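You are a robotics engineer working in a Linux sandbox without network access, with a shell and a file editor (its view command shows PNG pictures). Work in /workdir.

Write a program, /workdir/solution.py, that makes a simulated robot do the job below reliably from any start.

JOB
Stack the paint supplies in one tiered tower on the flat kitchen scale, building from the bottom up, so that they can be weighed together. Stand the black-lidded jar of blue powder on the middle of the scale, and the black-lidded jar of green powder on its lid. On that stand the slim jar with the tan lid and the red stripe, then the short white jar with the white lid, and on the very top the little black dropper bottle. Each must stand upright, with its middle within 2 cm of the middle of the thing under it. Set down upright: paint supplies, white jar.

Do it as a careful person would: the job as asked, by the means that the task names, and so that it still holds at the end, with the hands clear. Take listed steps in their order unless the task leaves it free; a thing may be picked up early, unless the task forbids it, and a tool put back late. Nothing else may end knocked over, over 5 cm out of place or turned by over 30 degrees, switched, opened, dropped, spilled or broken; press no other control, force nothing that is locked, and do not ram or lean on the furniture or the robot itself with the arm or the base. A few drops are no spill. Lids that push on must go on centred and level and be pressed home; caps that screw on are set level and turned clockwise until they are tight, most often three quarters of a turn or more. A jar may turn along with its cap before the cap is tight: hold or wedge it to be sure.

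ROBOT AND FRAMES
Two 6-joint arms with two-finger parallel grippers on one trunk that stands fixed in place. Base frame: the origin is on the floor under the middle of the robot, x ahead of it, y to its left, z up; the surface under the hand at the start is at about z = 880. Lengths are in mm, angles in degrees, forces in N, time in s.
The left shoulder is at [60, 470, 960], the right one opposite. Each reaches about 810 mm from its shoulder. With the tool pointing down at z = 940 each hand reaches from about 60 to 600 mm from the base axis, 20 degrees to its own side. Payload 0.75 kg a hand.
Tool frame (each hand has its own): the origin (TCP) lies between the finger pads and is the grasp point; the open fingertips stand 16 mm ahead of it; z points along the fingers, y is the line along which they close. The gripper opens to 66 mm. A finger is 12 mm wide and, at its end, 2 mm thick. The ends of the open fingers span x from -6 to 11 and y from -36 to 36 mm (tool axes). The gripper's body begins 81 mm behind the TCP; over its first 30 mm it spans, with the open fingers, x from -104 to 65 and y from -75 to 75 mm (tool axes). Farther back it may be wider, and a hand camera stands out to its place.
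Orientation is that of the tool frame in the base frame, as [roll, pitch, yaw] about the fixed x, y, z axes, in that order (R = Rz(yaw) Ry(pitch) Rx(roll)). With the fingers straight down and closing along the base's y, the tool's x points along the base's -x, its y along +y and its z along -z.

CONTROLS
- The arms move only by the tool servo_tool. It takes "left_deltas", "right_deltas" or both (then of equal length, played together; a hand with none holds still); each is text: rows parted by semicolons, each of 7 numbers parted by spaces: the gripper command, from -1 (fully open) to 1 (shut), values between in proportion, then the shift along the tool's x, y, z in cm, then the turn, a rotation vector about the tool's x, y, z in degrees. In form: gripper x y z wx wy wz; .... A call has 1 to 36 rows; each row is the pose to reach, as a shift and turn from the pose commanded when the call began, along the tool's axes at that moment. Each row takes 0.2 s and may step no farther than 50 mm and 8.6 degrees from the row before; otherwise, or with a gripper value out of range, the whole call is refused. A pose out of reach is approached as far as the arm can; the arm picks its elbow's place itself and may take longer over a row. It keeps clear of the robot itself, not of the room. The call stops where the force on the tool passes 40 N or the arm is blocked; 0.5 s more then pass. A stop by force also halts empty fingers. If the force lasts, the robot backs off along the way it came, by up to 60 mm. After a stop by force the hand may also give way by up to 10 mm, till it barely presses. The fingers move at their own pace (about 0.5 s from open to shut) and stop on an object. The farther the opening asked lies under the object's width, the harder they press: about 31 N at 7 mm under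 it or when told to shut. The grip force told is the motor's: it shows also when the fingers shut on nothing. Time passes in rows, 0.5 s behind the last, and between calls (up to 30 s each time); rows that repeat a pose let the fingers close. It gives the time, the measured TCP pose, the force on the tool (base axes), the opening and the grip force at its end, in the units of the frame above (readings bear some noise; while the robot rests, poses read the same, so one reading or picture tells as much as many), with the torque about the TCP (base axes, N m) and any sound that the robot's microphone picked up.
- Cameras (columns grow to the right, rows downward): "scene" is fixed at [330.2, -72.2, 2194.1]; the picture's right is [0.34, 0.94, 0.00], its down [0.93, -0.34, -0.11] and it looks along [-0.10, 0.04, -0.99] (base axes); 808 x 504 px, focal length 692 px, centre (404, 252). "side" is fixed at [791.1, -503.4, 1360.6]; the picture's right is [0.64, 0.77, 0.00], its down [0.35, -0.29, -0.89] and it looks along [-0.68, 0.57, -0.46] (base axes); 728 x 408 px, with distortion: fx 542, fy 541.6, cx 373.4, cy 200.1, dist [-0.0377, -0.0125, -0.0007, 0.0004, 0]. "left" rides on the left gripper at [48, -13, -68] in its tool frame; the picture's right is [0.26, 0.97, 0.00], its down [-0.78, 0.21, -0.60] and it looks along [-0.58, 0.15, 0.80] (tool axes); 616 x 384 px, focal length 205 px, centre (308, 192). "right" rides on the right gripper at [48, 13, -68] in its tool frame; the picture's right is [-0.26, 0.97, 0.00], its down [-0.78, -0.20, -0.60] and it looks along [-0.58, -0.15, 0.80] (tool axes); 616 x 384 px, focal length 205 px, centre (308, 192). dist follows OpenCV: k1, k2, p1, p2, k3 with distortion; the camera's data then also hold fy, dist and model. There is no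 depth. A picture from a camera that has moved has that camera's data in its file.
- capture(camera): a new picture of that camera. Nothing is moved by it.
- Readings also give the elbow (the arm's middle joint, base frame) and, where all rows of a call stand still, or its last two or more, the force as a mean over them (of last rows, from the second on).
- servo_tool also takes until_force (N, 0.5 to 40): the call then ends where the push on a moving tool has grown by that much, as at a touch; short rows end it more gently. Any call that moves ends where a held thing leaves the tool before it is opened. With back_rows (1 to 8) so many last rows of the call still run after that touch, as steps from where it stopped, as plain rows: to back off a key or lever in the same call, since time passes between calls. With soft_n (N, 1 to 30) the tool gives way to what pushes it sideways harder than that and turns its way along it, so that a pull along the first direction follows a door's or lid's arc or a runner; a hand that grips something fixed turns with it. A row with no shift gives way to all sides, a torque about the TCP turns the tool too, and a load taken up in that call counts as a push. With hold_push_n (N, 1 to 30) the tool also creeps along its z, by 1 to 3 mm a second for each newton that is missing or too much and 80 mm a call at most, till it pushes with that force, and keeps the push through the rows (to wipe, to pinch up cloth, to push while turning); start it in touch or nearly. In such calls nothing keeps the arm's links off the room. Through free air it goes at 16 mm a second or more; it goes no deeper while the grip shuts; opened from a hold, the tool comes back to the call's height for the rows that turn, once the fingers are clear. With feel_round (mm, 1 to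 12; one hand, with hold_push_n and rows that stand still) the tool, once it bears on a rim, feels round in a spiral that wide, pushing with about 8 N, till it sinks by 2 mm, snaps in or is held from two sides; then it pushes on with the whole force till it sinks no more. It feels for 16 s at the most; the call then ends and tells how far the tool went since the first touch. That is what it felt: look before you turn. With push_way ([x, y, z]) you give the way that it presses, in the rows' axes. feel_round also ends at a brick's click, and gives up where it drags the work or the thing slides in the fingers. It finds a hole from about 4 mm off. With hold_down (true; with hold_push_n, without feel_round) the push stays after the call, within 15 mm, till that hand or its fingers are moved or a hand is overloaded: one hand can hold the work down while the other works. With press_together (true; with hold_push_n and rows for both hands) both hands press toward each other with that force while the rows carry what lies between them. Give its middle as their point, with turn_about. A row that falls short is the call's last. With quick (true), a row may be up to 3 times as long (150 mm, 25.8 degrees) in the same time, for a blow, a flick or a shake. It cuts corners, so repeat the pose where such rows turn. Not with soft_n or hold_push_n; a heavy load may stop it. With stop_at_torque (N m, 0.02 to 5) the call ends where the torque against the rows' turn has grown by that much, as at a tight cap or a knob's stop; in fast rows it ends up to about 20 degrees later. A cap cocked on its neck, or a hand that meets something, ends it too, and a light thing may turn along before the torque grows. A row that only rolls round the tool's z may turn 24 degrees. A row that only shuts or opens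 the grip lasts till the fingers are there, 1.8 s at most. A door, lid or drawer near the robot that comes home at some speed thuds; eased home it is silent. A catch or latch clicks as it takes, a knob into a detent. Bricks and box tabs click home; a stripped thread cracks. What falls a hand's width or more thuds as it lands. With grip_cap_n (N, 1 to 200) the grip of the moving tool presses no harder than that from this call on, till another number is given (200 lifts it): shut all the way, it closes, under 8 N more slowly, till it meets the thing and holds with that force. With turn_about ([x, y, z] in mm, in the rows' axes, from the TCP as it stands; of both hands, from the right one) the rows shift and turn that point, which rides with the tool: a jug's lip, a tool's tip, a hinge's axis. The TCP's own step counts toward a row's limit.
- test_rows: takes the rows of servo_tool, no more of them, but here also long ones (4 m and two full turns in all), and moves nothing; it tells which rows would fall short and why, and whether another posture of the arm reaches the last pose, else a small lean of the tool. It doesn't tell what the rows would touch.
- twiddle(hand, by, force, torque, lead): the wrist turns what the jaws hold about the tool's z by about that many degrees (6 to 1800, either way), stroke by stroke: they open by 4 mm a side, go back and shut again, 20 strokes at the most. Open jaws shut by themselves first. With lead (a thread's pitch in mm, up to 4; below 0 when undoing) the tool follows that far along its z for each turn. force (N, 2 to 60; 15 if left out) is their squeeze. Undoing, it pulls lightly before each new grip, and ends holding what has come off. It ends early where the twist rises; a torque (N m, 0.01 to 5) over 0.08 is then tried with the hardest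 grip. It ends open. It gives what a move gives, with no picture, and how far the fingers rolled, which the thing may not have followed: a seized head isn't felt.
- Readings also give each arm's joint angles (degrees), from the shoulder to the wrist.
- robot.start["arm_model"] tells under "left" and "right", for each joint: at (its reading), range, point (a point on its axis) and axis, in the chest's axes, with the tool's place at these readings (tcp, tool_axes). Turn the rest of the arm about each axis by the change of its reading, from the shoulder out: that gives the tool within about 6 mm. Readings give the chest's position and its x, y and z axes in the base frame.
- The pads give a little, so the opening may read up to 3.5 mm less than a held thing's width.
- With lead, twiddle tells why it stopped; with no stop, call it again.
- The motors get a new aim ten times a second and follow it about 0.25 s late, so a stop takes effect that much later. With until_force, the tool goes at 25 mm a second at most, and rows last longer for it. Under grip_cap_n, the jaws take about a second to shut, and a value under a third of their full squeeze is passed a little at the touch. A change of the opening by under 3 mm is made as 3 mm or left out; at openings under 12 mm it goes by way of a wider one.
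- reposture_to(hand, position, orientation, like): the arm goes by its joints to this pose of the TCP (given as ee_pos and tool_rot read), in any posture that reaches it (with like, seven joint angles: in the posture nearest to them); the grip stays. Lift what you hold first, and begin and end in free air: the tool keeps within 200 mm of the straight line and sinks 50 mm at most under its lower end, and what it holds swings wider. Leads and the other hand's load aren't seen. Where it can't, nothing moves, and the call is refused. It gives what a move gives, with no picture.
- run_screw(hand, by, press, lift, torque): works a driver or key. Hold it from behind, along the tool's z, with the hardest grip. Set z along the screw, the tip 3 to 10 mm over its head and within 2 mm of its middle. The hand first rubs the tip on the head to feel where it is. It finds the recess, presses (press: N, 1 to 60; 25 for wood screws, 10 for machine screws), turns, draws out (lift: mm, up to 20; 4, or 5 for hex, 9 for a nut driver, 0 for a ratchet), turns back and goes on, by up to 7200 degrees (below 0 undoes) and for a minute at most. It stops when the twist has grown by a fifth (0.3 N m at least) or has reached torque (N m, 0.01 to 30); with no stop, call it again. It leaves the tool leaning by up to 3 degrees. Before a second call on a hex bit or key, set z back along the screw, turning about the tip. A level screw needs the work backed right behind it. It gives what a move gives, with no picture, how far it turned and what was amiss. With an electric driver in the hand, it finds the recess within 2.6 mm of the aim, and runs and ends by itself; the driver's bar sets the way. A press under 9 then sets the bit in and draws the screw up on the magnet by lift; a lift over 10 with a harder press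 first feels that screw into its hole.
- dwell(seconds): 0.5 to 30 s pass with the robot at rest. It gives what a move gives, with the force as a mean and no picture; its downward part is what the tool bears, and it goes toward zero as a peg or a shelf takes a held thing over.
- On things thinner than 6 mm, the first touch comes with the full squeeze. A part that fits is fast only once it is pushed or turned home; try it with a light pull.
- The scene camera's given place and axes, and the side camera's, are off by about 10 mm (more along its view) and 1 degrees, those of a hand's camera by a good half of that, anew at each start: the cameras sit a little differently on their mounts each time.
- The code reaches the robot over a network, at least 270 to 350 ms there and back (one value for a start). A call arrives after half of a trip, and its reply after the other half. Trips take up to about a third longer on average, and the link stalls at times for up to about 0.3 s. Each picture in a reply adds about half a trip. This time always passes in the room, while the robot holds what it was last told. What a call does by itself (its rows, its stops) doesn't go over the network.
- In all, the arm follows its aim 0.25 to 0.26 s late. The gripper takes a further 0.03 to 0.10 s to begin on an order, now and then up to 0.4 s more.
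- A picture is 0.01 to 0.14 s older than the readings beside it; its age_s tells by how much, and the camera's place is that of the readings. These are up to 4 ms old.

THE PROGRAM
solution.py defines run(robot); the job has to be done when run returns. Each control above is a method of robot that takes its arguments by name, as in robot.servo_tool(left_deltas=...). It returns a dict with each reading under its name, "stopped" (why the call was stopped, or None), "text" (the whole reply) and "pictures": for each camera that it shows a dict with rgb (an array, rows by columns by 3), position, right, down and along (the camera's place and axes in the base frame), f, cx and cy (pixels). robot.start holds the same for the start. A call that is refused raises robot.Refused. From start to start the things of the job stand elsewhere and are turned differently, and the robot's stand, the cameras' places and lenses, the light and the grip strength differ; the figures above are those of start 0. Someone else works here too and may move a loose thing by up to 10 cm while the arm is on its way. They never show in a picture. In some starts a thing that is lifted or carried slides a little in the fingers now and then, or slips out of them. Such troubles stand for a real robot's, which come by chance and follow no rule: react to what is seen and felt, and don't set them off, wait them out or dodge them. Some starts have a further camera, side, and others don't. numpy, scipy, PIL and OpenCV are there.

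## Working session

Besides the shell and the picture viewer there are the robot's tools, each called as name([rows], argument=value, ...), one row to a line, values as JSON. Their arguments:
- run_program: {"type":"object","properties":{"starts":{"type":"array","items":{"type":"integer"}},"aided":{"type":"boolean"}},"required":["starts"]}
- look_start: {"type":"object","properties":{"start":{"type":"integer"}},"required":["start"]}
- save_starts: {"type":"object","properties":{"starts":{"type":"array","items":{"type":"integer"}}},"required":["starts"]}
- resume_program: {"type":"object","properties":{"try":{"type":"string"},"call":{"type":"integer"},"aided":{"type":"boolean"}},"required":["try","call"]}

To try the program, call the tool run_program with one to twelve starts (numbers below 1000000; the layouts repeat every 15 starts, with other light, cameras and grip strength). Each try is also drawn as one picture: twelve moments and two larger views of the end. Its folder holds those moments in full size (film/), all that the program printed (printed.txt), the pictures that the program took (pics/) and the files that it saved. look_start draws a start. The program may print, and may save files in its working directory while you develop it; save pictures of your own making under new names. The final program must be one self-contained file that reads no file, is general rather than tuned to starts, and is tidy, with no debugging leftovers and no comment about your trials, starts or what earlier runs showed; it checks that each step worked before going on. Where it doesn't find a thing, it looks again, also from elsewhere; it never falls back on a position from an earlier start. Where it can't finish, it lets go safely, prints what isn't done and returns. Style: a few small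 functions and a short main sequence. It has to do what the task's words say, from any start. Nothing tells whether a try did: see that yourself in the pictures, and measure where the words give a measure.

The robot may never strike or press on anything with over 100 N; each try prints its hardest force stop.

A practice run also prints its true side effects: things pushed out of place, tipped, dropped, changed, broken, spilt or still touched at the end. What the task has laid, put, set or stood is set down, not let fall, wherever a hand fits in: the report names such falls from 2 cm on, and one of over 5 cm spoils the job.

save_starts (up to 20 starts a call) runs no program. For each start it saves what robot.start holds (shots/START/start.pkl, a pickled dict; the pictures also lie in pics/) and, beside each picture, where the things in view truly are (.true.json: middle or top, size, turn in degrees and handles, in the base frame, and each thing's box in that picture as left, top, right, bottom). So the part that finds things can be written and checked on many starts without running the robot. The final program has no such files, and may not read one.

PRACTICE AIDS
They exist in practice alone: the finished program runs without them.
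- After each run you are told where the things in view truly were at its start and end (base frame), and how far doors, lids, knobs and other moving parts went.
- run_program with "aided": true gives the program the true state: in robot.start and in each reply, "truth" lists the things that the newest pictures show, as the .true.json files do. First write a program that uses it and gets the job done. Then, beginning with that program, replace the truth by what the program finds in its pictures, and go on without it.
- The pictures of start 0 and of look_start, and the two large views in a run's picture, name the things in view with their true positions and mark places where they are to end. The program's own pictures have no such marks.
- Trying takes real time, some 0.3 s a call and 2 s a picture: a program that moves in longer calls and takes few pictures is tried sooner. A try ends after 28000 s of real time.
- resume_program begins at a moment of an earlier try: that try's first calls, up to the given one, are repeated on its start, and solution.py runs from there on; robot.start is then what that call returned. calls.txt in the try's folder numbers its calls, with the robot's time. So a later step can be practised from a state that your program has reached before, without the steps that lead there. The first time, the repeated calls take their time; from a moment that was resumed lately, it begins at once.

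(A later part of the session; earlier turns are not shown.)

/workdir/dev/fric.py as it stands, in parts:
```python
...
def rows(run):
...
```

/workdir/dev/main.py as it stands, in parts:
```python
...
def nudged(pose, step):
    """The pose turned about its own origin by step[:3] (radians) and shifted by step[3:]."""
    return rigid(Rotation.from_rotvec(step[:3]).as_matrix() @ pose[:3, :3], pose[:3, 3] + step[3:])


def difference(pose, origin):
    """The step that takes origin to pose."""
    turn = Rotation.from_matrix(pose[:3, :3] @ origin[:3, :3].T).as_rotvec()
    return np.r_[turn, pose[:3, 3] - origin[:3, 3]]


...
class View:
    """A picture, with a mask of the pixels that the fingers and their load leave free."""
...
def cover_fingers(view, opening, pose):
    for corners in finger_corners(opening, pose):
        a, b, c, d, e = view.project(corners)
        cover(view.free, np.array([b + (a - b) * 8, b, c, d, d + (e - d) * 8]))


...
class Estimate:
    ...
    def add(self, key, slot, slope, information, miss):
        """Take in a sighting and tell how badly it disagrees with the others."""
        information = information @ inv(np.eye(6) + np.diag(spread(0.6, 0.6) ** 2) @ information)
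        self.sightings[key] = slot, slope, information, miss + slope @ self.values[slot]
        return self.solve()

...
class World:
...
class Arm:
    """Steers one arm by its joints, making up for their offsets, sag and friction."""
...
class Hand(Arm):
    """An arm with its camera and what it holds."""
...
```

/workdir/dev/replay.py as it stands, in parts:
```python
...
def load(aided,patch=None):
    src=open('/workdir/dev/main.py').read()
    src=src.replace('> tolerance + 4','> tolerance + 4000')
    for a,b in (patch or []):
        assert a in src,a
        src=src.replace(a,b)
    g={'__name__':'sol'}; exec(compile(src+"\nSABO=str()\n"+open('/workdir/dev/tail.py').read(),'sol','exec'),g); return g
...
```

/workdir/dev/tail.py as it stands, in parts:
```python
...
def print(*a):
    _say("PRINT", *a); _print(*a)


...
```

```bash
cd /workdir && export OMP_NUM_THREADS=1 OPENBLAS_NUM_THREADS=1 && cat > dev/play.py <<'E'
"""turn of the hand camera between successive pictures that the readings do not tell (tool axes, degrees)"""
import pickle,sys,numpy as np
from scipy.optimize import least_squares
np.set_printoptions(precision=1,suppress=True,linewidth=200)
exec(open('/workdir/dev/main.py').read())
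sift=cv2.SIFT_create(1200,contrastThreshold=0.02); rows=[]
for run_ in sys.argv[1:]:
    L=pickle.load(open(run_+'/log.pkl','rb')); w=World(); robot=type('R',(),dict(start=L[0][2])); H={s:Hand(robot,s,w.estimate) for s in ('left','right')}; last={}; q={s:H[s].joints for s in H}; op={s:66 for s in H}; F={}
    for i,(n,kw,r) in enumerate(L):
        if isinstance(r,str): continue
        for s in H:
            if s+'_joint angles' in r: q[s]=np.radians(r[s+'_joint angles'])[Arm.JOINTS]; op[s]=r[s+'_opening']; F[s]=r[s+'_moment']
        if n!='capture' or kw['camera']=='scene': continue
        s=kw['camera']; h=H[s]; v=View(r['pictures'][s]); cover_fingers(v,op[s],h.mount)
        if op[s]<62: v.free[:300,215:400]=0
        m=cv2.erode(v.free.astype(np.uint8),np.ones((9,9),np.uint8))
        k,d=sift.detectAndCompute(cv2.cvtColor(v.rgb.astype(np.uint8),cv2.COLOR_RGB2GRAY),m); cur=(v.told,v.centre,v.focal,k,d,q[s],i)
        if s in last and d is not None and last[s][4] is not None:
            T0,_,_,k0,d0,q0,i0=last[s]; rel=inv(T0)@v.told
            if 8<norm(rel[:3,3])<125 and norm(difference(rel,np.eye(4))[:3])<.3:
                M=[a for a,b in cv2.BFMatcher().knnMatch(d0,d,k=2) if a.distance<.75*b.distance]
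                ray=lambda p:(lambda x:x/norm(x,axis=1,keepdims=True))(np.c_[(np.array(p)-v.centre)/v.focal,np.ones(len(p))])
                if len(M)>25:
                    a=ray([k0[x.queryIdx].pt for x in M]); b=ray([k[x.trainIdx].pt for x in M]); ok=norm(a-b,axis=1)>.004; a,b=a[ok],b[ok]
                    def res(x):
                        R=rel@h.mount@nudged(np.eye(4),np.r_[np.radians(x[:3]),x[3:]])@inv(h.mount); nrm=np.cross(R[:3,3],a); nrm/=norm(nrm,axis=1,keepdims=True)
                        return np.r_[(nrm*(b@R[:3,:3].T)).sum(1)*205/.4,x[3:]/2,x[:3]/3]
                    if len(a)>25:
                        o=least_squares(res,np.zeros(6),loss='soft_l1'); o=least_squares(res,o.x,loss='cauchy'); sd=np.sqrt(np.diag(np.linalg.pinv(o.jac.T@o.jac)))
                        rows.append((run_,s,i0,i,o.x,sd,np.degrees(q0),np.degrees(q[s]),len(a)))
                        if (abs(o.x[:3])>np.maximum(1.0,3*sd[:3])).any(): print(run_[5:],s,i0,i,'turn',o.x[:3],'sd',sd[:3],'shift',o.x[3:],'q',np.degrees(q0),np.degrees(q[s]),len(a),flush=True)
        last[s]=cur
    x=np.array([r[4][:3] for r in rows if r[0]==run_]); print(run_,len(x),'median abs',np.median(abs(x),0).round(2).tolist())
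pickle.dump(rows,open('/tmp/play.pkl','wb'))
E
python dev/play.py runs/017_start13 runs/017_start8 runs/017_start10 runs/017_start11 runs/016_start5 runs/016_start6
```

```text
017_start13 left 7 9 turn [ 1.6  5.5 -2. ] sd [0.1 0.1 0.1] shift [-22.9  -3.4   0. ] q [ 42.  -37.4 135.5  -0.2  35.6   1.5] [ 40.8 -30.3 141.6   0.8  21.9   0.3] 157
017_start13 left 9 11 turn [1.9 6.1 0.4] sd [0.1 0.1 0.1] shift [-17.5 -21.5  -0.2] q [ 40.8 -30.3 141.6   0.8  21.9   0.3] [ 40.4 -23.1 144.    3.2  12.4  -2.6] 146
017_start13 left 11 13 turn [1.6 5.5 0.1] sd [0.1 0.1 0.1] shift [-11.8 -12.   -0.3] q [ 40.4 -23.1 144.    3.2  12.4  -2.6] [ 39.9 -17.8 145.2   7.3   5.6  -6.8] 99
017_start13 left 13 16 turn [0.4 5.3 0.1] sd [0.1 0.1 0.1] shift [ -2.3   0.1 -13.1] q [ 39.9 -17.8 145.2   7.3   5.6  -6.8] [ 40.3 -13.3 145.7   8.8   0.9  -8.2] 76
017_start13 left 61 66 turn [ 2.6  1.4 -1.6] sd [0.1 0.  0. ] shift [-3.1  1.1 -2.4] q [ 52.8   8.1 115.4   0.   23.    1.4] [ 52.9   9.1 115.9  -1.   21.6   2.8] 103
017_start13 left 66 69 turn [-35.9  15.8  27.9] sd [0.2 0.3 0.8] shift [ 0.9 25.5  0.7] q [ 52.9   9.1 115.9  -1.   21.6   2.8] [ 52.9  -7.6 133.   -0.6  18.9   1.8] 30
017_start13 left 75 78 turn [8.3 0.3 2.6] sd [0.5 0.3 0.1] shift [-1.8 10.6 -0.5] q [ 24.5  28.4  57.3  16.7 108.1  23.6] [24.3 26.2 71.5 17.4 96.2 19.7] 40
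017_start13 left 78 81 turn [-0.1  2.5 -0. ] sd [0.1 0.1 0.1] shift [-2.6 -1.  -0.3] q [24.3 26.2 71.5 17.4 96.2 19.7] [25.1 26.5 77.4 17.7 90.  19. ] 57
017_start13 left 81 83 turn [-1.4  2.1  0.1] sd [0.1 0.1 0.1] shift [-1.7 -0.8 -0.3] q [25.1 26.5 77.4 17.7 90.  19. ] [25.7 26.7 81.  17.3 86.4 18.4] 57
017_start13 right 124 126 turn [ 11.2 -14.4  -6.2] sd [0.2 0.3 0.2] shift [15.6 34.8 -0. ] q [ 40.7  -2.5 119.9   0.1  26.9  -0.2] [ 40.8  -8.3 104.5   1.   48.2  -1.2] 63
017_start13 right 126 132 turn [ 0.5 -4.  -0.1] sd [0.1 0.1 0.1] shift [16.2  0.  19. ] q [ 40.8  -8.3 104.5   1.   48.2  -1.2] [42.3 -7.9 97.7  1.2 54.5 -1.7] 96
017_start13 right 150 153 turn [-1.5  1.1  0.4] sd [0.2 0.1 0.1] shift [-1.6 -0.2  0.1] q [ 44.7  -7.7 122.   -1.   30.7   1.3] [ 44.4  -5.4 123.3  -0.4  26.8   0.6] 82
017_start13 right 153 155 turn [ -2.7   5.8 -11.3] sd [0.7 0.2 0.2] shift [ 73.9 -74.2   0.1] q [ 44.4  -5.4 123.3  -0.4  26.8   0.6] [ 44.3 -11.1 107.7   0.4  48.3  -0.3] 69
017_start13 right 167 170 turn [-2.3 -0.3 -6.1] sd [0.1 0.2 0.2] shift [ -0.  -31.6  29.5] q [56.2  8.1 84.1  1.  53.5 -2. ] [56.2 -6.8 97.4  0.7 55.5 -1.8] 80
017_start13 right 178 180 turn [-1.2  2.7  0.4] sd [0.1 0.1 0.1] shift [-7.   1.8 -0. ] q [ 35.6 -30.1 138.5   0.6  31.7  -0.8] [ 35.7 -24.2 141.3   0.3  23.   -0.4] 153
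017_start13 right 180 182 turn [-1.1  2.4  0.4] sd [0.1 0.1 0.1] shift [-3.6  1.2  0.1] q [ 35.7 -24.2 141.3   0.3  23.   -0.4] [ 35.7 -19.7 142.8   0.6  17.1  -0.7] 154
017_start13 right 182 187 turn [-2.7  1.6  0.4] sd [0.1 0.  0.1] shift [ -3.1  -0.6 -18.4] q [ 35.7 -19.7 142.8   0.6  17.1  -0.7] [ 35.8 -15.8 144.   -2.8  11.8   3.1] 54
017_start13 right 202 205 turn [-4.6  1.2 -2.6] sd [0.2 0.1 0.1] shift [ -9.8 -15.3  -0.1] q [56.   6.2 77.7  1.3 57.3 -1.2] [56.  -7.5 88.6  1.6 62.3 -1.7] 98
017_start13 left 211 213 turn [ 1.8  5.3 -2.9] sd [0.1 0.1 0.1] shift [-35.   -9.8  -0.1] q [ 37.8 -11.7 124.2  -0.6  10.7   2.4] [ 37.   -2.1 126.3   0.5  -1.    0.9] 102
017_start13 left 218 222 turn [ 0.6  3.6 -2.2] sd [0.4 0.2 0.2] shift [-7.3 -0.1 -9.6] q [ 37.2   9.6 124.6   5.9 -11.3  -4.5] [ 37.4  13.2 123.6   5.5 -13.9  -3.9] 47
017_start13 left 237 240 turn [-1.4  0.3 -0.4] sd [0.1 0.  0. ] shift [  0.1 -10.8   0.1] q [61.2 14.  63.2 -0.1 45.6  0.9] [61.  -1.6 78.6  0.2 45.6  0.3] 118
017_start13 left 246 248 turn [-1.3 -0.3 -0.4] sd [0.1 0.2 0.1] shift [-0.   7.9 -0.1] q [ 52.7 -19.8 135.    0.6   2.6   1. ] [ 52.5  -9.2 137.2   3.   -9.5  -1.5] 111
runs/017_start13 43 median abs [0.51, 0.45, 0.16]
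017_start8 left 4 7 turn [1.7 0.5 0.3] sd [0.1 0.1 0.1] shift [-1.   7.9 -0.1] q [ 47.7 -57.4 128.    0.3  74.3  -0.4] [ 47.6 -45.7 139.1   1.2  41.4  -0.4] 84
017_start8 left 7 9 turn [ 1.1  2.9 -0.6] sd [0.1 0.1 0.1] shift [-14.    2.   -0.1] q [ 47.6 -45.7 139.1   1.2  41.4  -0.4] [ 46.8 -38.  145.5   2.5  27.4  -2. ] 115
017_start8 left 11 15 turn [-0.8  3.5 -0.5] sd [0.1 0.1 0.1] shift [-8.3 -2.4 -0.2] q [ 46.8 -30.3 148.7   3.   16.7  -2.4] [ 46.6 -25.2 150.5   6.1   9.2  -5.8] 82
017_start8 left 15 18 turn [0.4 5.1 0.1] sd [0.1 0.1 0.1] shift [ -3.4  -0.1 -13.9] q [ 46.6 -25.2 150.5   6.1   9.2  -5.8] [ 46.8 -20.7 151.7   3.6   3.4  -2.8] 49
017_start8 left 26 28 turn [ 1.6  1.6 -1.4] sd [0.1 0.1 0.1] shift [-11.1  -0.4  -7.6] q [ 45.8 -33.2 145.3   2.9  22.1  -2.4] [ 46.7 -31.4 147.7   0.9  18.2   0.3] 80
017_start8 left 28 42 turn [-0.3  6.4 -0.1] sd [0.2 0.1 0.1] shift [-10.5  -0.2 -15.6] q [ 46.7 -31.4 147.7   0.9  18.2   0.3] [ 46.5 -27.6 151.6   1.5   9.2  -0.5] 69
017_start8 left 42 45 turn [-26.2   7.5  -4.7] sd [0.3 0.1 0.1] shift [  0.2 -17.7  13.3] q [ 46.5 -27.6 151.6   1.5   9.2  -0.5] [ 46.8 -52.5 157.4  -2.1  29.9   3.9] 28
017_start8 left 57 59 turn [ 1.   3.  -0.4] sd [0.1 0.1 0.1] shift [-12.5   3.5  -0.1] q [ 47.  -44.9 136.8   1.1  47.7   0.5] [ 46.4 -37.5 143.5   1.   33.6  -0.2] 130
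017_start8 left 59 61 turn [0.5 2.4 0. ] sd [0.1 0.1 0.1] shift [-5.1 -1.7  0. ] q [ 46.4 -37.5 143.5   1.   33.6  -0.2] [ 47.1 -31.7 146.8  -0.1  24.6   1.5] 134
017_start8 left 61 63 turn [-2.5  0.1  1.1] sd [0.1 0.1 0.1] shift [ 1.1 -5.2 -0.6] q [ 47.1 -31.7 146.8  -0.1  24.6   1.5] [ 46.7 -26.6 148.8   0.6  17.4   1.2] 106
017_start8 left 63 66 turn [ 1.6  3.  -0.1] sd [0.1 0.1 0.1] shift [ -0.2  -0.2 -18. ] q [ 46.7 -26.6 148.8   0.6  17.4   1.2] [ 47.1 -22.3 149.8  -1.8  11.9   3.6] 54
017_start8 right 94 97 turn [4.1 6.1 0.2] sd [0.1 0.2 0.1] shift [-4.6  0.4 -5.4] q [ 30.    5.1 117.3   1.2  17.7  -0.5] [ 30.    7.8 117.7   1.1  14.1   0. ] 42
017_start8 right 104 106 turn [-1.9  0.2  1.8] sd [0.  0.1 0.1] shift [ 1.  -5.6 -2. ] q [54.8 15.7 79.7  1.8 44.6 -0.5] [55.1 16.7 81.2  1.6 42.7 -0.3] 170
017_start8 right 110 113 turn [-3.1 -1.4 -4.6] sd [0.3 0.3 0.5] shift [ 21.1 -26.4   0.3] q [55.1 16.8 82.2  1.5 41.2 -0.3] [54.9  1.6 98.3  2.1 41.1 -0.5] 48
017_start8 right 121 123 turn [-1.8  2.9  0.8] sd [0.1 0.1 0.1] shift [-4.3  2.4  0. ] q [ 42.6  -7.1 121.8   1.8  20.7  -0.4] [ 42.5  -1.1 121.7   2.1  14.9  -0.9] 99
017_start8 right 123 125 turn [-1.8  2.5  0.9] sd [0.1 0.1 0.1] shift [-6.1 -2.1 -0.1] q [ 42.5  -1.1 121.7   2.1  14.9  -0.9] [ 42.4   3.  122.2   4.   10.3  -2.8] 80
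017_start8 right 125 129 turn [-7.5  1.4 -3.2] sd [0.4 0.1 0.3] shift [ -1.3  -0.4 -16.6] q [ 42.4   3.  122.2   4.   10.3  -2.8] [ 42.3   6.3 122.2   5.9   7.2  -5.5] 57
017_start8 right 131 133 turn [-3.9  0.9  1.9] sd [0.1 0.7 0.2] shift [  0.9 -20.7  -2.8] q [ 42.5  -3.3 110.7   0.5  28.4   0.4] [42.8 -2.  85.6  1.6 51.9 -0.6] 29
017_start8 right 133 135 turn [16.8  1.8  5.5] sd [0.3 0.2 0.2] shift [ 17.4   0.1 -85.8] q [42.8 -2.  85.6  1.6 51.9 -0.6] [55.2 13.2 68.2  1.4 53.9  0.3] 39
017_start8 left 153 155 turn [ 6.2  3.4 -0.9] sd [0.2 0.1 0.2] shift [ -0.2  17.3 -80.4] q [ 36.   -8.6 118.5   1.5  18.9  -0.5] [ 36.3  -0.7 121.1   1.3   9.4  -0.2] 72
017_start8 left 182 184 turn [ 1.3 -5.2 -0.2] sd [0.4 0.2 0.1] shift [ 9.6  2.9 -0. ] q [ 28.   -1.1  99.4  12.3  62.3 148.4] [ 28.8   3.  105.6  12.4  52.6 148.4] 46
017_start8 left 184 186 turn [1.2 3.8 0.9] sd [0.2 0.1 0.1] shift [-4.7  2.  -0.3] q [ 28.8   3.  105.6  12.4  52.6 148.4] [ 29.3   7.4 106.4  12.9  48.2 147.6] 33
017_start8 left 186 190 turn [-0.4  1.2  0. ] sd [0.1 0.1 0.1] shift [-0.2  0.9 -0. ] q [ 29.3   7.4 106.4  12.9  48.2 147.6] [ 29.1   9.5 108.4  14.7  43.9 145.8] 74
017_start8 left 215 218 turn [  6.9 -11.   -1. ] sd [0.7 0.1 0.3] shift [ 0.9 -0.9 67.7] q [55.2  2.7 91.6  0.9  8.3 -0.5] [ 55.2 -11.9 101.9   0.5  14.7  -0.3] 69
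017_start8 left 224 226 turn [ 3.4  5.9 -2.9] sd [0.1 0.1 0.1] shift [-34.3  -4.9  -0. ] q [ 28.9 -35.8 146.4   4.7   8.7  -3.7] [ 28.5 -22.8 149.3  -1.4  -7.    2.4] 92
017_start8 left 226 228 turn [ 1.4  6.7 -5.9] sd [0.1 0.1 0.1] shift [-21.9  10.8  -0.2] q [ 28.5 -22.8 149.3  -1.4  -7.    2.4] [ 28.4 -12.5 150.2   2.1 -18.2  -1.1] 101
017_start8 left 228 232 turn [ 6.7  3.3 -0.7] sd [0.1 0.1 0.1] shift [-14.8 -17.3  -0.2] q [ 28.4 -12.5 150.2   2.1 -18.2  -1.1] [ 28.   -5.6 149.   -1.1 -23.8   1.9] 101
017_start8 left 232 235 turn [ 4.   5.7 -0.3] sd [0.4 0.1 0.2] shift [ -5.3  -0.  -13.9] q [ 28.   -5.6 149.   -1.1 -23.8   1.9] [ 28.5   0.1 148.4   0.7 -29.5   0.5] 41
017_start8 left 255 258 turn [4.8 7.7 0.6] sd [0.2 0.1 0.1] shift [  0.2   2.4 -24.6] q [ 39.7  32.2  50.6  -9.8 116.4 -31.2] [ 39.5  30.4  65.2  -9.3 105.1 -29.5] 57
017_start8 left 258 261 turn [ 3.4 -3.5  0. ] sd [0.2 0.1 0.1] shift [ 3.9  2.  -0.2] q [ 39.5  30.4  65.2  -9.3 105.1 -29.5] [ 38.9  30.1  72.7  -8.8  97.5 -29.2] 68
017_start8 left 261 264 turn [ 0.8  2.5 -0. ] sd [0.1 0.1 0.1] shift [-2.6 -0.5 -0.5] q [ 38.9  30.1  72.7  -8.8  97.5 -29.2] [ 38.7  30.3  76.8  -9.   92.7 -28.4] 58
017_start8 left 271 273 turn [ 0.9  1.1 -1.1] sd [0.3 0.2 0.1] shift [-26.    0.6   0.5] q [ 43.7 -11.   88.6   1.9  31.9  -0.9] [55.2  3.7 75.1  1.5 30.4 -0.9] 26
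017_start8 left 274 276 turn [ 0.2  1.  -0.7] sd [0.1 0.  0. ] shift [-15.4  -2.6  -0.4] q [55.2  3.7 75.1  1.5 30.4 -0.9] [55.2  3.6 78.6  1.8 27.1 -0.6] 125
017_start8 left 279 282 turn [ 0.5 -2.   2.8] sd [0.1 0.2 0.2] shift [52.7 18.8  0.1] q [55.2  3.4 79.7  0.9 25.9  0.3] [ 55.2 -11.   91.    1.3  29.5  -0.5] 72
runs/017_start8 48 median abs [1.05, 1.7, 0.38]
017_start10 left 14 18 turn [ 2.1  0.6 -0.2] sd [0.3 0.1 0.2] shift [ -7.7   0.2 -15.9] q [ 24.6 -32.9 155.9  -8.3  13.4   1.1] [ 24.4 -28.  157.3 -12.1   7.3   4.5] 45
017_start10 left 40 42 turn [-2.9  6.6  1.1] sd [0.1 0.1 0.1] shift [-5.1  4.7  0.1] q [ 25.1 -46.5 150.1  -4.8  33.   -2.6] [ 24.9 -39.4 154.2  -5.7  22.1  -1.7] 120
017_start10 left 44 49 turn [-1.3  4.7  0. ] sd [0.1 0.1 0.1] shift [ -3.   -0.  -11.5] q [ 25.1 -33.4 156.2  -8.1  13.7   0.4] [ 24.9 -28.1 157.5 -13.6   7.3   6.1] 41
017_start10 left 56 58 turn [3.4 1.  0.2] sd [0.2 0.1 0.1] shift [-11.1  -0.1  -8.7] q [ 60.7   3.7 117.2  -2.9  16.1  -5.5] [ 60.4   4.7 119.4  -2.1  13.   -5.9] 59
017_start10 right 73 75 turn [ 0.3  2.2 -0.3] sd [0.1 0.1 0.1] shift [-0.6  5.6 -0.1] q [ 34.3  -3.8  94.3  14.7  67.8 -34.1] [ 36.8  -0.7 100.4  14.3  57.6 -32.9] 135
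017_start10 right 77 79 turn [ 1.1  2.6 -0.5] sd [0.1 0.  0.1] shift [ 0.5  0.7 -0.1] q [ 38.    2.3 104.   14.8  51.1 -33.3] [ 38.5   4.6 105.5  15.4  46.8 -33.8] 184
017_start10 right 79 82 turn [-1.4  8.2  0. ] sd [0.1 0.1 0.1] shift [ 0.6 -0.4  0.2] q [ 38.5   4.6 105.5  15.4  46.8 -33.8] [ 38.9   6.8 106.5  16.3  43.7 -34.8] 70
017_start10 right 84 86 turn [ 8.7 -1.4 -9.3] sd [0.6 0.7 0.7] shift [ 12.9   0.1 128.5] q [ 38.9   2.8  90.4  11.9  63.8 -28.3] [54.   9.6 74.5 -1.6 69.6  0.7] 35
017_start10 right 89 91 turn [0.7 1.8 0.4] sd [0.2 0.  0.1] shift [ -4.3   0.  -16.4] q [65.4 27.1 51.  -0.7 75.3 -1.1] [65.5 27.1 54.8 -1.1 71.6 -1.1] 93
017_start10 right 107 109 turn [-1.2  3.4  0.3] sd [0.2 0.1 0.1] shift [-3.4 -4.3 -0. ] q [ 53.7 -11.8 126.3  -4.   24.9   2.8] [ 53.7  -5.7 127.2  -5.   17.8   3.9] 76
017_start10 right 109 111 turn [ 0.8  3.1 -0.3] sd [0.2 0.1 0.1] shift [-4.  -0.8 -0.1] q [ 53.7  -5.7 127.2  -5.   17.8   3.9] [ 53.6  -1.7 127.6  -8.1  13.2   7.1] 60
017_start10 right 111 116 turn [-0.   4.1 -0. ] sd [0.2 0.1 0.1] shift [-8.4 -4.8 -0.5] q [ 53.6  -1.7 127.6  -8.1  13.2   7.1] [ 53.8   1.5 127.7 -13.7  10.2  13.3] 33
017_start10 right 123 125 turn [-0.5  2.1 -0.4] sd [0.1 0.1 0.1] shift [ -9.7   0.  -15.2] q [65.5 17.9 60.3 -0.6 61.5 -0.3] [65.5 17.7 64.6 -0.8 57.4 -1. ] 122
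017_start10 right 134 137 turn [-2.4 -0.2 -1.3] sd [0.2 0.1 0.2] shift [ -2.7 -22.4  -0.5] q [65.6 17.  66.2 -0.6 56.1 -0.4] [65.8  0.5 83.8 -1.2 54.8  0. ] 38
017_start10 left 147 149 turn [-0.6 -1.9  0.1] sd [0.1 0.2 0.1] shift [ 2.2  1.7 -0.4] q [ 33.    4.  117.6  -5.1  20.2  -2.5] [ 33.    7.8 117.2  -4.9  16.9  -2.8] 156
017_start10 left 149 155 turn [ 70.1   8.6 -44.5] sd [0.2 0.3 0.4] shift [  3.5 -57.7  -0.2] q [ 33.    7.8 117.2  -4.9  16.9  -2.8] [ 32.9  10.9 116.5  -5.5  13.5  -2.1] 50
017_start10 left 185 187 turn [ 1.   5.8 -0.9] sd [0.1 0.1 0.1] shift [ -0.8  -1.9 -53.7] q [ 45.8  -4.8 103.5 -34.7  80.4  83.6] [ 41.   -2.2 110.8 -35.6  70.3  84.9] 162
017_start10 left 191 194 turn [ 2.   3.9 -0.1] sd [0.1 0.1 0. ] shift [-3.  -1.1 -0.2] q [ 38.    3.2 116.4 -38.9  59.8  89.2] [ 37.4   5.6 117.4 -40.1  57.2  91. ] 44
017_start10 left 203 205 turn [ 1.9  1.1 -1.1] sd [0.3 0.1 0.2] shift [-0.1  3.4 -0.3] q [ 43.4 -14.4 134.6  -3.7  33.8  -3.9] [ 43.4 -12.2 135.8  -4.4  30.9  -3.7] 95
017_start10 left 209 216 turn [-1.9  3.3 -0.3] sd [0.1 0.1 0.1] shift [ 0.  -0.7 -3.9] q [ 44.  -12.5 136.5  -5.9  28.9  -1.9] [ 43.9 -11.5 137.9  -5.8  25.2  -2.5] 112
runs/017_start10 33 median abs [0.75, 1.06, 0.28]
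017_start11 left 7 9 turn [4.4 6.1 0.2] sd [0.2 0.1 0.1] shift [-34.9 -27.6  -0.1] q [ 23.2 -52.2 138.5  -2.6  51.9  -0.7] [ 23.4 -46.5 147.   -2.8  37.2   0.4] 106
017_start11 left 9 11 turn [ 1.1  4.6 -1.1] sd [0.1 0.1 0.1] shift [-18.4  -2.   -0.1] q [ 23.4 -46.5 147.   -2.8  37.2   0.4] [ 22.4 -39.9 151.4  -1.1  26.3  -2.4] 98
017_start11 left 14 20 turn [-0.9  5.2 -0.6] sd [0.1 0.1 0.1] shift [ -0.3   2.5 -12.7] q [ 22.9 -34.3 153.5  -2.2  18.4  -1. ] [ 23.1 -30.4 155.2  -4.4  12.2   1.5] 45
017_start11 left 32 35 turn [ 34.    3.2 -11.6] sd [0.1 0.1 0.1] shift [-22.9 -70.5  -0. ] q [ 53.3  14.3 103.3   1.4  19.5  -4.7] [ 53.5  -0.8 118.6   0.8  19.7  -4.2] 26
017_start11 right 47 53 turn [-4.9  2.4  1.2] sd [0.1 0.1 0.1] shift [-3.  -4.4 -0.6] q [ 46.1   8.9 109.  -16.2  29.1  28.3] [ 45.9  11.5 109.1 -17.   26.8  29.5] 70
017_start11 right 60 62 turn [-2.2  3.3 -0.9] sd [0.5 0.1 0.1] shift [-9.4  7.9 -0.3] q [57.7 28.  57.4  0.4 59.9  2.6] [58.  28.1 60.9 -0.1 56.6  2.9] 122
017_start11 right 69 72 turn [4.5 1.5 2. ] sd [0.3 0.3 0.1] shift [-7.1 46.4 -0.2] q [57.9 27.9 62.4  0.5 54.5  2.7] [57.9 11.5 82.4  0.  50.8  2.7] 39
017_start11 right 78 80 turn [-0.4  4.6  0.4] sd [0.1 0.1 0.1] shift [-24.1  -2.9  -0.1] q [ 36.1 -37.  136.5   1.3  31.2   2.4] [ 37.1 -28.  142.   -0.8  16.8   4.1] 92
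017_start11 right 84 88 turn [2.  3.6 2.4] sd [0.2 0.1 0.2] shift [ -1.4  -0.3 -13.8] q [ 36.9 -15.2 144.9   1.6   1.2   1.6] [ 36.8 -11.  144.8  -0.8  -2.9   4.6] 57
017_start11 right 88 90 turn [-30.4 101.4  57.5] sd [0.5 0.5 0.6] shift [  0.3  -3.  101.4] q [ 36.8 -11.  144.8  -0.8  -2.9   4.6] [ 37.  -24.  131.7   1.6  23.3   1.9] 28
017_start11 right 95 97 turn [-0.6  1.2  0.5] sd [0.  0.1 0.1] shift [-9.8 -7.  -0.5] q [57.7 20.9 57.9  1.2 51.7  2.7] [57.8 20.5 61.6  1.  48.7  2.8] 153
017_start11 right 101 104 turn [-1.6 -1.9 -2.8] sd [0.1 0.1 0.2] shift [ -0.  -12.6  38.1] q [57.8 20.1 63.6  1.  46.6  2.8] [57.9  3.7 81.5  0.6 45.3  3. ] 76
017_start11 left 110 112 turn [ 3.   4.4 -3.8] sd [0.2 0.1 0.1] shift [-31.4  14.8  -0.1] q [ 33.3 -12.8 120.4  -2.8  24.5  -0.3] [ 33.   -5.2 123.6  -2.3  14.5  -0.6] 76
017_start11 left 112 114 turn [ 1.7  6.3 -0.4] sd [0.1 0.1 0.1] shift [-13.    1.3  -0.2] q [ 33.   -5.2 123.6  -2.3  14.5  -0.6] [ 32.8   0.6 124.1  -0.1   8.2  -3.3] 122
017_start11 left 118 123 turn [-0.2  8.8  1.4] sd [0.2 0.1 0.2] shift [  2.3  -0.5 -10. ] q [ 33.    4.9 123.5  -3.4   4.6   0.7] [ 32.9   8.2 123.5  -1.3   0.9  -1.8] 37
017_start11 left 130 132 turn [ 0.3  1.6 -0.7] sd [0.1 0.1 0.1] shift [-14.8 -10.5  -0.3] q [53.3  9.  59.2 -0.5 64.2 -2.1] [53.5  7.7 65.8 -1.3 59.3 -1.5] 151
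017_start11 left 140 143 turn [1.4 0.2 0.7] sd [0.2 0.1 0.1] shift [1.1 7.7 0.5] q [53.5  7.6 66.1 -0.8 59.  -1.8] [53.7 -7.3 79.3 -1.1 60.6 -1.5] 83
017_start11 left 149 151 turn [ 4.9  6.2 -1.7] sd [0.7 0.3 0.1] shift [-40.9 -17.8  -0.1] q [ 23.6 -38.4 141.6  -2.4  24.5  -0.4] [ 23.3 -27.3 146.6  -2.5   8.3  -0.3] 83
017_start11 left 151 153 turn [ 2.8  4.8 -3.1] sd [0.1 0.1 0.1] shift [-25.5   1.7  -0.1] q [ 23.3 -27.3 146.6  -2.5   8.3  -0.3] [ 23.3 -18.3 147.8  -5.3  -1.9   2.8] 97
017_start11 left 153 155 turn [ 2.7  2.6 -3. ] sd [0.1 0.1 0.1] shift [-19.6   1.1  -0.2] q [ 23.3 -18.3 147.8  -5.3  -1.9   2.8] [ 23.3 -12.6 148.2  -1.6  -8.1  -0.8] 62
017_start11 left 155 161 turn [4.1 4.7 0.5] sd [0.7 0.2 0.5] shift [ -2.4   0.2 -14.3] q [ 23.3 -12.6 148.2  -1.6  -8.1  -0.8] [ 23.6  -7.3 148.1   2.1 -13.5  -4.8] 39
017_start11 left 181 183 turn [ 5.4  6.1 -1.9] sd [0.2 0.1 0.1] shift [-37.3 -18.2  -0.1] q [ 23.8 -41.7 143.6  -2.9  25.5  -0.2] [ 23.3 -31.1 148.7  -3.5   9.7   0.9] 114
017_start11 left 183 185 turn [3.5 7.3 0.3] sd [0.2 0.1 0.1] shift [ -3.1 -16.5   0.1] q [ 23.3 -31.1 148.7  -3.5   9.7   0.9] [ 23.6 -20.9 150.2  -0.2  -1.5  -2.4] 81
017_start11 left 185 187 turn [ 1.4  2.  -2.5] sd [0.1 0.1 0.1] shift [ -6.4   0.  -18. ] q [ 23.6 -20.9 150.2  -0.2  -1.5  -2.4] [ 23.4 -15.  150.3  -1.7  -7.3  -1.1] 67
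017_start11 left 187 190 turn [3.  4.9 0.1] sd [0.4 0.1 0.3] shift [ -2.8  -4.  -14.2] q [ 23.4 -15.  150.3  -1.7  -7.3  -1.1] [ 23.1  -9.3 150.3  -3.  -13.6   0.1] 40
017_start11 left 210 212 turn [ 3.3  7.4 -0.9] sd [0.2 0.1 0.1] shift [-38.   -4.4  -0.2] q [ 21.4 -44.2 144.8  -1.1  26.9  -2.5] [ 22.8 -32.7 150.2  -7.8  10.    6.2] 102
017_start11 left 212 214 turn [ 3.6  5.3 -0.1] sd [0.2 0.1 0.1] shift [-23.3 -14.   -0.2] q [ 22.8 -32.7 150.2  -7.8  10.    6.2] [ 21.5 -23.  151.4  -5.9  -0.9   3.3] 102
017_start11 left 214 216 turn [ 1.9  3.4 -2.2] sd [0.1 0.1 0.1] shift [-17.8   2.   -0.2] q [ 21.5 -23.  151.4  -5.9  -0.9   3.3] [ 21.5 -16.4 151.8  -3.2  -7.7   0.2] 65
017_start11 left 216 219 turn [-0.6  5.2 -1. ] sd [0.1 0.1 0.1] shift [-4.7 -0.3 -5.5] q [ 21.5 -16.4 151.8  -3.2  -7.7   0.2] [ 22.  -11.4 152.    0.3 -13.2  -2.4] 40
017_start11 left 219 221 turn [  1.4  99.7 -36.3] sd [4.  1.9 2.2] shift [   0.  -125.9  105.2] q [ 22.  -11.4 152.    0.3 -13.2  -2.4] [ 21.8 -28.4 139.5  -4.7  16.8   2.2] 28
017_start11 left 223 225 turn [-0.2  3.2 -1.1] sd [0.3 0.3 0.1] shift [-22.6  -0.1  -9.9] q [40.9 -7.4 73.2 -0.4 61.  -2.2] [53.6 10.1 52.7 -1.1 65.9 -1.2] 35
017_start11 left 226 228 turn [ 0.2  1.3 -0.6] sd [0.1 0.1 0.1] shift [-14.4  -3.2  -0.5] q [53.6 10.1 52.7 -1.1 65.9 -1.2] [53.5  8.6 58.5 -0.6 62.1 -1.7] 192
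017_start11 left 235 238 turn [-0.4 -2.   3.4] sd [0.1 0.1 0.2] shift [-0.1  1.8 51.9] q [53.5  7.1 61.7 -1.1 59.7 -1.3] [53.5 -7.1 73.9 -0.9 61.7 -1.4] 105
runs/017_start11 42 median abs [1.39, 3.24, 0.77]
016_start5 left 14 20 turn [0.8 3.5 2.3] sd [0.3 0.1 0.1] shift [ -2.4   0.  -12.3] q [ 37.9 -17.8 142.1  -5.1  16.3   6.8] [ 37.5 -13.9 142.7  -4.8  12.1   6.2] 27
016_start5 left 26 29 turn [ 4.8 -3.5  2.3] sd [0.9 0.2 0.2] shift [ 3.8 -0.2 16.2] q [ 37.4 -26.6 126.9  -2.3  38.    4.1] [ 30.1 -29.7 125.2  -1.9  46.    2.7] 31
016_start5 left 48 50 turn [-1.6  0.2  1.9] sd [0.3 0.1 0.2] shift [ -5.2  -0.4 -10.3] q [ 46.5  -8.2 126.5  -0.8  22.8   1.3] [ 47.2  -7.  128.   -2.8  19.1   3.4] 33
016_start5 left 62 64 turn [0.3 4.9 1.9] sd [0.1 0.2 0.3] shift [-0.3 -1.2 -6. ] q [ 50.1  -3.3 121.2  -2.   23.4   2.7] [ 50.2  -2.3 122.7  -1.8  20.1   2.6] 26
016_start5 left 91 93 turn [-0.1  6.7  2.2] sd [0.3 0.1 0.2] shift [ -4.4 -13.6  -0.2] q [ 50.2 -11.8 123.9  -1.8  29.7   2.5] [ 50.7  -6.4 125.7  -4.5  22.2   5.7] 69
016_start5 left 105 107 turn [ 3.  -0.8 -4.8] sd [0.1 0.2 0.4] shift [ -0.5  -4.7 -13.2] q [57.1 20.  90.3 -0.3 30.9  1.6] [57.7 21.3 91.5 -1.7 28.9  1.8] 45
016_start5 right 126 128 turn [-0.   2.6 -0.1] sd [0.1 0.1 0.1] shift [-11.5   4.6   0.1] q [40.2 -7.8 99.9  1.5 51.8 -1.9] [ 39.2  -4.4 106.6   2.2  41.8  -3.2] 69
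016_start5 right 135 139 turn [ 0.7  2.4 -0.6] sd [0.3 0.1 0.1] shift [-2.9 -2.5 -0.1] q [ 39.3   2.2 110.5   1.8  31.1  -3. ] [ 39.4   4.7 111.2   1.1  28.   -2. ] 36
016_start5 right 150 152 turn [-1.2  1.3  0.8] sd [0.1 0.2 0.1] shift [-1.4 -5.2  0.4] q [56.  18.2 64.4  2.3 65.8 -3.5] [56.1 17.  69.5  2.1 61.7 -3.4] 77
016_start5 right 160 163 turn [-1.5 -0.7 -2.5] sd [0.2 0.4 0.5] shift [  0.1 -24.4  18.2] q [55.8 16.8 71.1  2.4 59.5 -3.6] [55.8  1.5 87.   2.6 59.4 -3.8] 42
016_start5 right 169 171 turn [-4.2  3.7  0.2] sd [0.3 0.1 0.2] shift [-19.7  -0.  -52.5] q [ 42.  -33.5 132.1   2.3  35.5  -3. ] [ 41.3 -26.  138.2   3.9  21.7  -5.3] 56
016_start5 right 171 174 turn [-1.5  2.7  0.2] sd [0.1 0.1 0.1] shift [-11.7   3.   -0.1] q [ 41.3 -26.  138.2   3.9  21.7  -5.3] [ 41.8 -19.4 140.4   2.8  13.3  -3.9] 47
016_start5 right 174 177 turn [-1.1  2.4  3.2] sd [0.1 0.1 0.3] shift [ -4.3  -0.5 -18.6] q [ 41.8 -19.4 140.4   2.8  13.3  -3.9] [ 41.8 -14.9 141.3   2.9   7.9  -4. ] 52
016_start5 right 194 196 turn [-0.9  1.3 -0.2] sd [0.3 0.1 0.2] shift [ -5.3  -0.1 -14.8] q [55.6 10.8 67.7  2.7 56.2 -3.8] [55.8 10.9 70.4  2.3 52.9 -3.3] 105
016_start5 right 202 205 turn [-2.6  3.8  0.1] sd [0.2 0.2 0.2] shift [-26.8   0.4  -0. ] q [55.9 10.1 72.9  1.7 51.3 -3.2] [55.9 -4.9 86.9  2.2 52.2 -3.7] 48
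016_start5 left 211 213 turn [ 6.4  4.9 -3.1] sd [0.2 0.1 0.2] shift [-13.9  42.   -0. ] q [ 37.   -7.7 117.1  -1.6  21.6   2. ] [ 37.5   0.1 120.1  -3.3  11.    4.1] 49
016_start5 left 238 240 turn [-1.7  1.9 -1.2] sd [0.3 0.1 0.1] shift [-13.8  -0.2 -12.9] q [58.3 22.1 39.1 -2.7 75.7  1.8] [58.2 18.9 48.8 -2.4 69.2  2.1] 101
016_start5 left 251 254 turn [ 4.8  4.7 -1. ] sd [0.9 0.2 0.2] shift [-41.4   1.1   0.1] q [58.1 18.7 49.9 -2.6 67.9  2. ] [58.   2.1 68.6 -2.3 66.4  1.9] 44
016_start5 left 260 262 turn [6.3 8.  0.4] sd [0.3 0.1 0.1] shift [-27.3 -38.7  -0.1] q [ 30.4 -34.7 145.7   0.5   9.8   0.9] [ 29.1 -21.5 148.6  -6.   -6.1   6.4] 67
016_start5 left 262 267 turn [ 0.4  5.  -0.6] sd [0.1 0.1 0.1] shift [-12.9   4.3  -0.1] q [ 29.1 -21.5 148.6  -6.   -6.1   6.4] [ 29.9 -11.9 148.5   0.2 -15.1   0.8] 54
016_start5 left 267 269 turn [-1.6  4.7  0.1] sd [0.1 0.2 0.1] shift [-8.1  3.1 -0. ] q [ 29.9 -11.9 148.5   0.2 -15.1   0.8] [ 29.6  -4.6 148.5  -2.2 -23.2   2.7] 50
016_start5 left 269 274 turn [7.1 2.5 0.6] sd [0.6 0.3 0.5] shift [ -2.1   0.2 -18.3] q [ 29.6  -4.6 148.5  -2.2 -23.2   2.7] [ 29.7   0.  147.3  -1.2 -26.    2.1] 37
016_start5 left 282 284 turn [-5.5  2.  -1.9] sd [0.4 0.1 0.1] shift [-13.   -0.3  -0.6] q [46.8  1.3 62.3 -4.3 61.2  5.5] [57.4 19.1 40.1 -0.8 64.6  2.5] 40
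016_start5 left 292 295 turn [1.2 0.  0.3] sd [0.3 0.2 0.2] shift [-6.1 -0.  -0.2] q [57.6 23.7 33.4 -0.8 73.3  2.3] [57.5  7.1 52.3 -0.7 73.7  2.4] 66
runs/016_start5 39 median abs [0.83, 1.27, 0.3]
016_start6 left 9 11 turn [ 2.   4.7 -1.1] sd [0.1 0.1 0.1] shift [-8.6 -1.8  0. ] q [ 53.4 -26.9 136.6   1.6  28.3  -2.4] [ 52.9 -20.5 139.3   2.9  19.6  -4. ] 108
016_start6 left 11 14 turn [ 1.1 -1.  -0.2] sd [0.1 0.1 0.1] shift [ 0.6  0.6 -0.3] q [ 52.9 -20.5 139.3   2.9  19.6  -4. ] [ 52.7 -16.  140.3   4.6  13.8  -5.2] 102
016_start6 left 14 17 turn [-8.9  5.2  2.6] sd [1.  0.2 0.3] shift [-1.5  9.2 -0. ] q [ 52.7 -16.  140.3   4.6  13.8  -5.2] [ 53.  -12.1 140.8   2.5  10.   -3.3] 51
016_start6 left 28 30 turn [1.1 3.  0.6] sd [0.1 0.1 0.1] shift [-14.4   0.8  -4.9] q [63.3 20.7 87.5  1.8 25.5 -2.3] [63.4 21.6 89.5  1.3 23.4 -1.8] 110
016_start6 left 36 39 turn [-1.   5.8 -0.6] sd [1.  0.3 0.1] shift [-25.5  -1.    0. ] q [63.6 22.3 89.3  1.9 22.2 -2.3] [ 63.7   7.  106.5   2.5  20.8  -2.8] 34
016_start6 right 53 56 turn [ 1.  -0.8 -7. ] sd [0.2 0.1 0.2] shift [ -9.9   0.1 -17.2] q [ 30.5  10.3 107.1  12.5  29.4 -24.9] [ 30.7  12.8 107.6  14.   26.6 -26.4] 45
016_start6 right 62 64 turn [-0.9  1.4  0.2] sd [0.1 0.1 0.1] shift [-4.3 -0.3 -5.8] q [ 30.8   5.4  90.8   7.   51.  -18.1] [ 44.3 -10.6 102.   -3.2  56.4   0. ] 43
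016_start6 right 67 69 turn [0.7 1.3 0.2] sd [0.2 0.1 0.2] shift [ -7.5   0.2 -11.8] q [58.3  4.7 86.7 -2.8 56.6 -0.4] [58.3  4.8 89.5 -2.7 54.  -1.1] 107
016_start6 right 85 87 turn [ 0.6  4.7 -0.7] sd [0.1 0.1 0.1] shift [-7.6 -2.   0. ] q [ 41.8 -23.4 135.9  -2.7  23.6  -0.3] [ 41.9 -16.9 138.1  -3.3  14.9   0.1] 68
016_start6 right 87 90 turn [-3.6 -0.1  1.5] sd [0.1 0.1 0.1] shift [ 0.4 -2.2 -0.2] q [ 41.9 -16.9 138.1  -3.3  14.9   0.1] [ 42.5 -12.1 138.2  -5.8  10.6   3.1] 82
016_start6 right 90 94 turn [-5.9  3.1  4. ] sd [0.1 0.1 0.1] shift [-2.1 -9.7 -0.1] q [ 42.5 -12.1 138.2  -5.8  10.6   3.1] [ 42.5  -8.2 139.1  -9.4   5.3   6.9] 39
016_start6 right 111 114 turn [3.5 2.3 1.5] sd [0.1 0.1 0.1] shift [-23.1  40.    0. ] q [58.6  2.  80.6 -3.4 60.9 -0.6] [ 58.5 -12.5  91.6  -2.6  65.   -0.8] 49
016_start6 left 120 122 turn [ 3.5  5.  -3. ] sd [0.1 0.1 0.1] shift [-23.7  14.9  -0.1] q [ 36.4 -11.3 123.2   1.1  10.5  -1.3] [ 36.8  -2.5 125.   -1.4   1.    0.8] 98
016_start6 left 129 132 turn [ 1.   3.2 -2.2] sd [0.1 0.1 0.1] shift [ -8.2  -0.  -11.9] q [ 36.8   8.4 123.9   4.4  -9.2  -4.9] [ 36.8  12.1 123.2   2.6 -12.   -3.3] 48
016_start6 left 132 138 turn [  2.9 -14.5  13.3] sd [2.7 0.1 1.7] shift [63.9  0.  75.1] q [ 36.8  12.1 123.2   2.6 -12.   -3.3] [ 37.    0.4 110.   -0.3  18.7  -0.3] 28
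016_start6 left 143 145 turn [-0.7  1.5  0. ] sd [0.  0.1 0.1] shift [-11.6  -9.9  -0.4] q [63.9 20.9 43.3  1.  63.6 -2. ] [64.  19.1 50.1  0.7 58.9 -2. ] 213
016_start6 left 156 159 turn [-1.1 -0.2 -0.5] sd [0.2 0.1 0.1] shift [ 3.4 -8.1  0.4] q [64.  17.8 52.9  0.9 56.5 -2. ] [64.1  2.5 68.3  0.9 57.6 -1.9] 97
016_start6 left 169 174 turn [ 5.7  3.6 -0.8] sd [0.3 0.1 0.1] shift [-15.2 -12.4  -0.2] q [ 29.1 -12.5 150.3   0.2 -19.6  -0.2] [ 29.1  -5.9 149.5   1.8 -25.7  -2. ] 101
016_start6 left 174 177 turn [ 2.8  4.1 -1.9] sd [0.1 0.1 0.1] shift [-7.3  0.1 -9.2] q [ 29.1  -5.9 149.5   1.8 -25.7  -2. ] [ 29.1  -0.8 148.8   2.4 -29.5  -2.1] 55
016_start6 left 185 187 turn [1.2 0.9 0.6] sd [0.1 0.1 0.1] shift [-2.8  5.9  0.2] q [52.6 11.4 45.3  4.  73.4 -3.5] [63.8 23.6 32.7  1.6 65.3 -1.7] 46
016_start6 left 188 190 turn [-0.2  1.   0.4] sd [0.1 0.1 0.1] shift [-8.5 -4.2  0.2] q [63.8 23.6 32.7  1.6 65.3 -1.7] [63.5 19.  44.6  2.5 57.9 -2.1] 212
016_start6 left 192 194 turn [0.5 1.4 0.4] sd [0. 0. 0.] shift [-6.9  2.7 -0.5] q [63.8 18.5 44.6  1.4 56.8 -1.6] [63.7 18.2 47.   2.3 55.6 -2.1] 240
016_start6 left 194 196 turn [ 0.1 -1.3 -0. ] sd [0.  0.1 0.1] shift [6.4 0.3 3. ] q [63.7 18.2 47.   2.3 55.6 -2.1] [63.8 19.  43.9  1.4 58.  -1.7] 229
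016_start6 left 196 201 turn [-0.8  1.4  0.3] sd [0.1 0.  0. ] shift [-7.5 -0.1 -2.3] q [63.8 19.  43.9  1.4 58.  -1.7] [63.9 17.3 48.5  1.1 55.  -1.6] 233
runs/016_start6 37 median abs [0.73, 1.05, 0.29]
```

```bash
cd /workdir
python - <<'E'
import re,glob,numpy as np
rows=[]
for f in sorted(glob.glob('runs/01[2-7]_*/trace.txt')):
    prev=None; seen=set()
    for l in open(f):
        m=re.match(r'\[(\d+)\] +(glide|swing)',l)
        if m: prev=m[2]
        m=re.match(r'\[(\d+)\] +sight (left|right) (\w+).{0,6} (ok|NEG) s=([\d.]+) chi=([-\d.]+) d=(\d+) miss \[(.*?)\]',l)
        if m and m[1] not in seen and prev:
            seen.add(m[1]); v=np.array(m[8].split(),float); rows.append((f[5:-10],int(m[1]),prev,m[3],m[4],float(m[5]),float(m[6]),int(m[7]),v))
for k in ('glide','swing'):
    r=[x for x in rows if x[2]==k and x[4]=='ok']; a=np.array([np.degrees(np.hypot(*x[8][:2])/x[7]) for x in r]); mm=np.array([np.hypot(*x[8][:2]) for x in r])
    print(k,len(r),'deg',np.percentile(a,[50,90,99,100]).round(2),'mm',np.percentile(mm,[50,90,99,100]).round(1),'NEG',sum(x[4]=='NEG' for x in rows if x[2]==k))
for x in rows:
    if x[4]=='NEG' or np.hypot(*x[8][:2])>6.5: print(*x[:8],x[8])
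E
```

```text
glide 341 deg [0.35 0.89 1.66 1.87] mm [ 1.2  3.1 13.2 18.4] NEG 2
swing 246 deg [0.34 0.96 1.81 2.42] mm [2.1 5.3 9.4 9.9] NEG 1
014_start7 22 swing green ok 0.75 3.3 473 [ 6.3  1.7 -3.3]
015_start22 7 swing blue ok 0.76 0.8 236 [-4.8  5.6 -1.4]
015_start22 21 swing green ok 0.69 1.8 477 [ 9.7 -1.  -0.3]
015_start22 23 glide slim NEG 0.28 -1.0 357 [ 0.5 -4.5  2.7]
015_start22 38 swing blue ok 0.65 2.8 388 [ 6.6 -3.  -5.5]
015_start22 55 glide dropper ok 0.65 2.6 443 [ 4.2 -5.8  5.7]
015_start24 102 glide blue ok 0.45 42.1 277 [ 8.   3.9 -1.3]
015_start24 138 swing green ok 0.59 11.6 398 [ 6.3  4.8 -2.7]
015_start26 34 glide green ok 0.35 0.8 555 [  2.2 -16.6   0.6]
015_start26 40 glide green ok 0.33 -1.0 559 [  3.  -16.3   3.9]
015_start26 72 glide green ok 0.4 0.4 554 [  0.4 -10.6  -3.2]
015_start26 81 glide green ok 0.39 0.7 557 [  1.2 -12.6  -1. ]
015_start26 90 glide green ok 0.37 0.7 557 [  2.1 -12.9   1.7]
015_start26 118 glide green ok 0.37 0.8 561 [  0.9 -13.3   0.1]
015_start26 125 glide green ok 0.33 -1.0 564 [  2.8 -18.2   5.6]
015_start27 7 swing blue ok 0.77 2.0 235 [-8.8  4.6  1.4]
016_start5 45 swing green ok 0.67 8.3 574 [ 7.3  1.6 -6.8]
016_start6 45 swing green ok 0.77 0.9 231 [ 6.2  5.4 -4.3]
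017_start10 178 swing blue ok 0.64 2.5 460 [ 6.9 -0.4 -1.2]
017_start10 225 swing white NEG 0.28 -1.0 220 [ 2.1 -8.  -1.9]
017_start11 41 swing blue ok 0.69 0.5 311 [-6.8  6.7 -2.6]
017_start12 7 swing blue ok 0.75 2.3 232 [-6.2  4.  -0.5]
017_start12 69 swing blue ok 0.8 0.6 319 [ 4.1  6.9 -6.1]
017_start13 112 swing blue ok 0.68 3.5 312 [-8.2  4.  -7.1]
017_start13 246 swing blue ok 0.67 3.3 295 [ 8.   0.6 -4.2]
017_start13 248 glide blue NEG 0.19 -1.0 259 [ 2.2 -1.3  0.7]
017_start8 226 glide blue ok 0.53 22.3 341 [ 6.5  1.6 -3.6]
```

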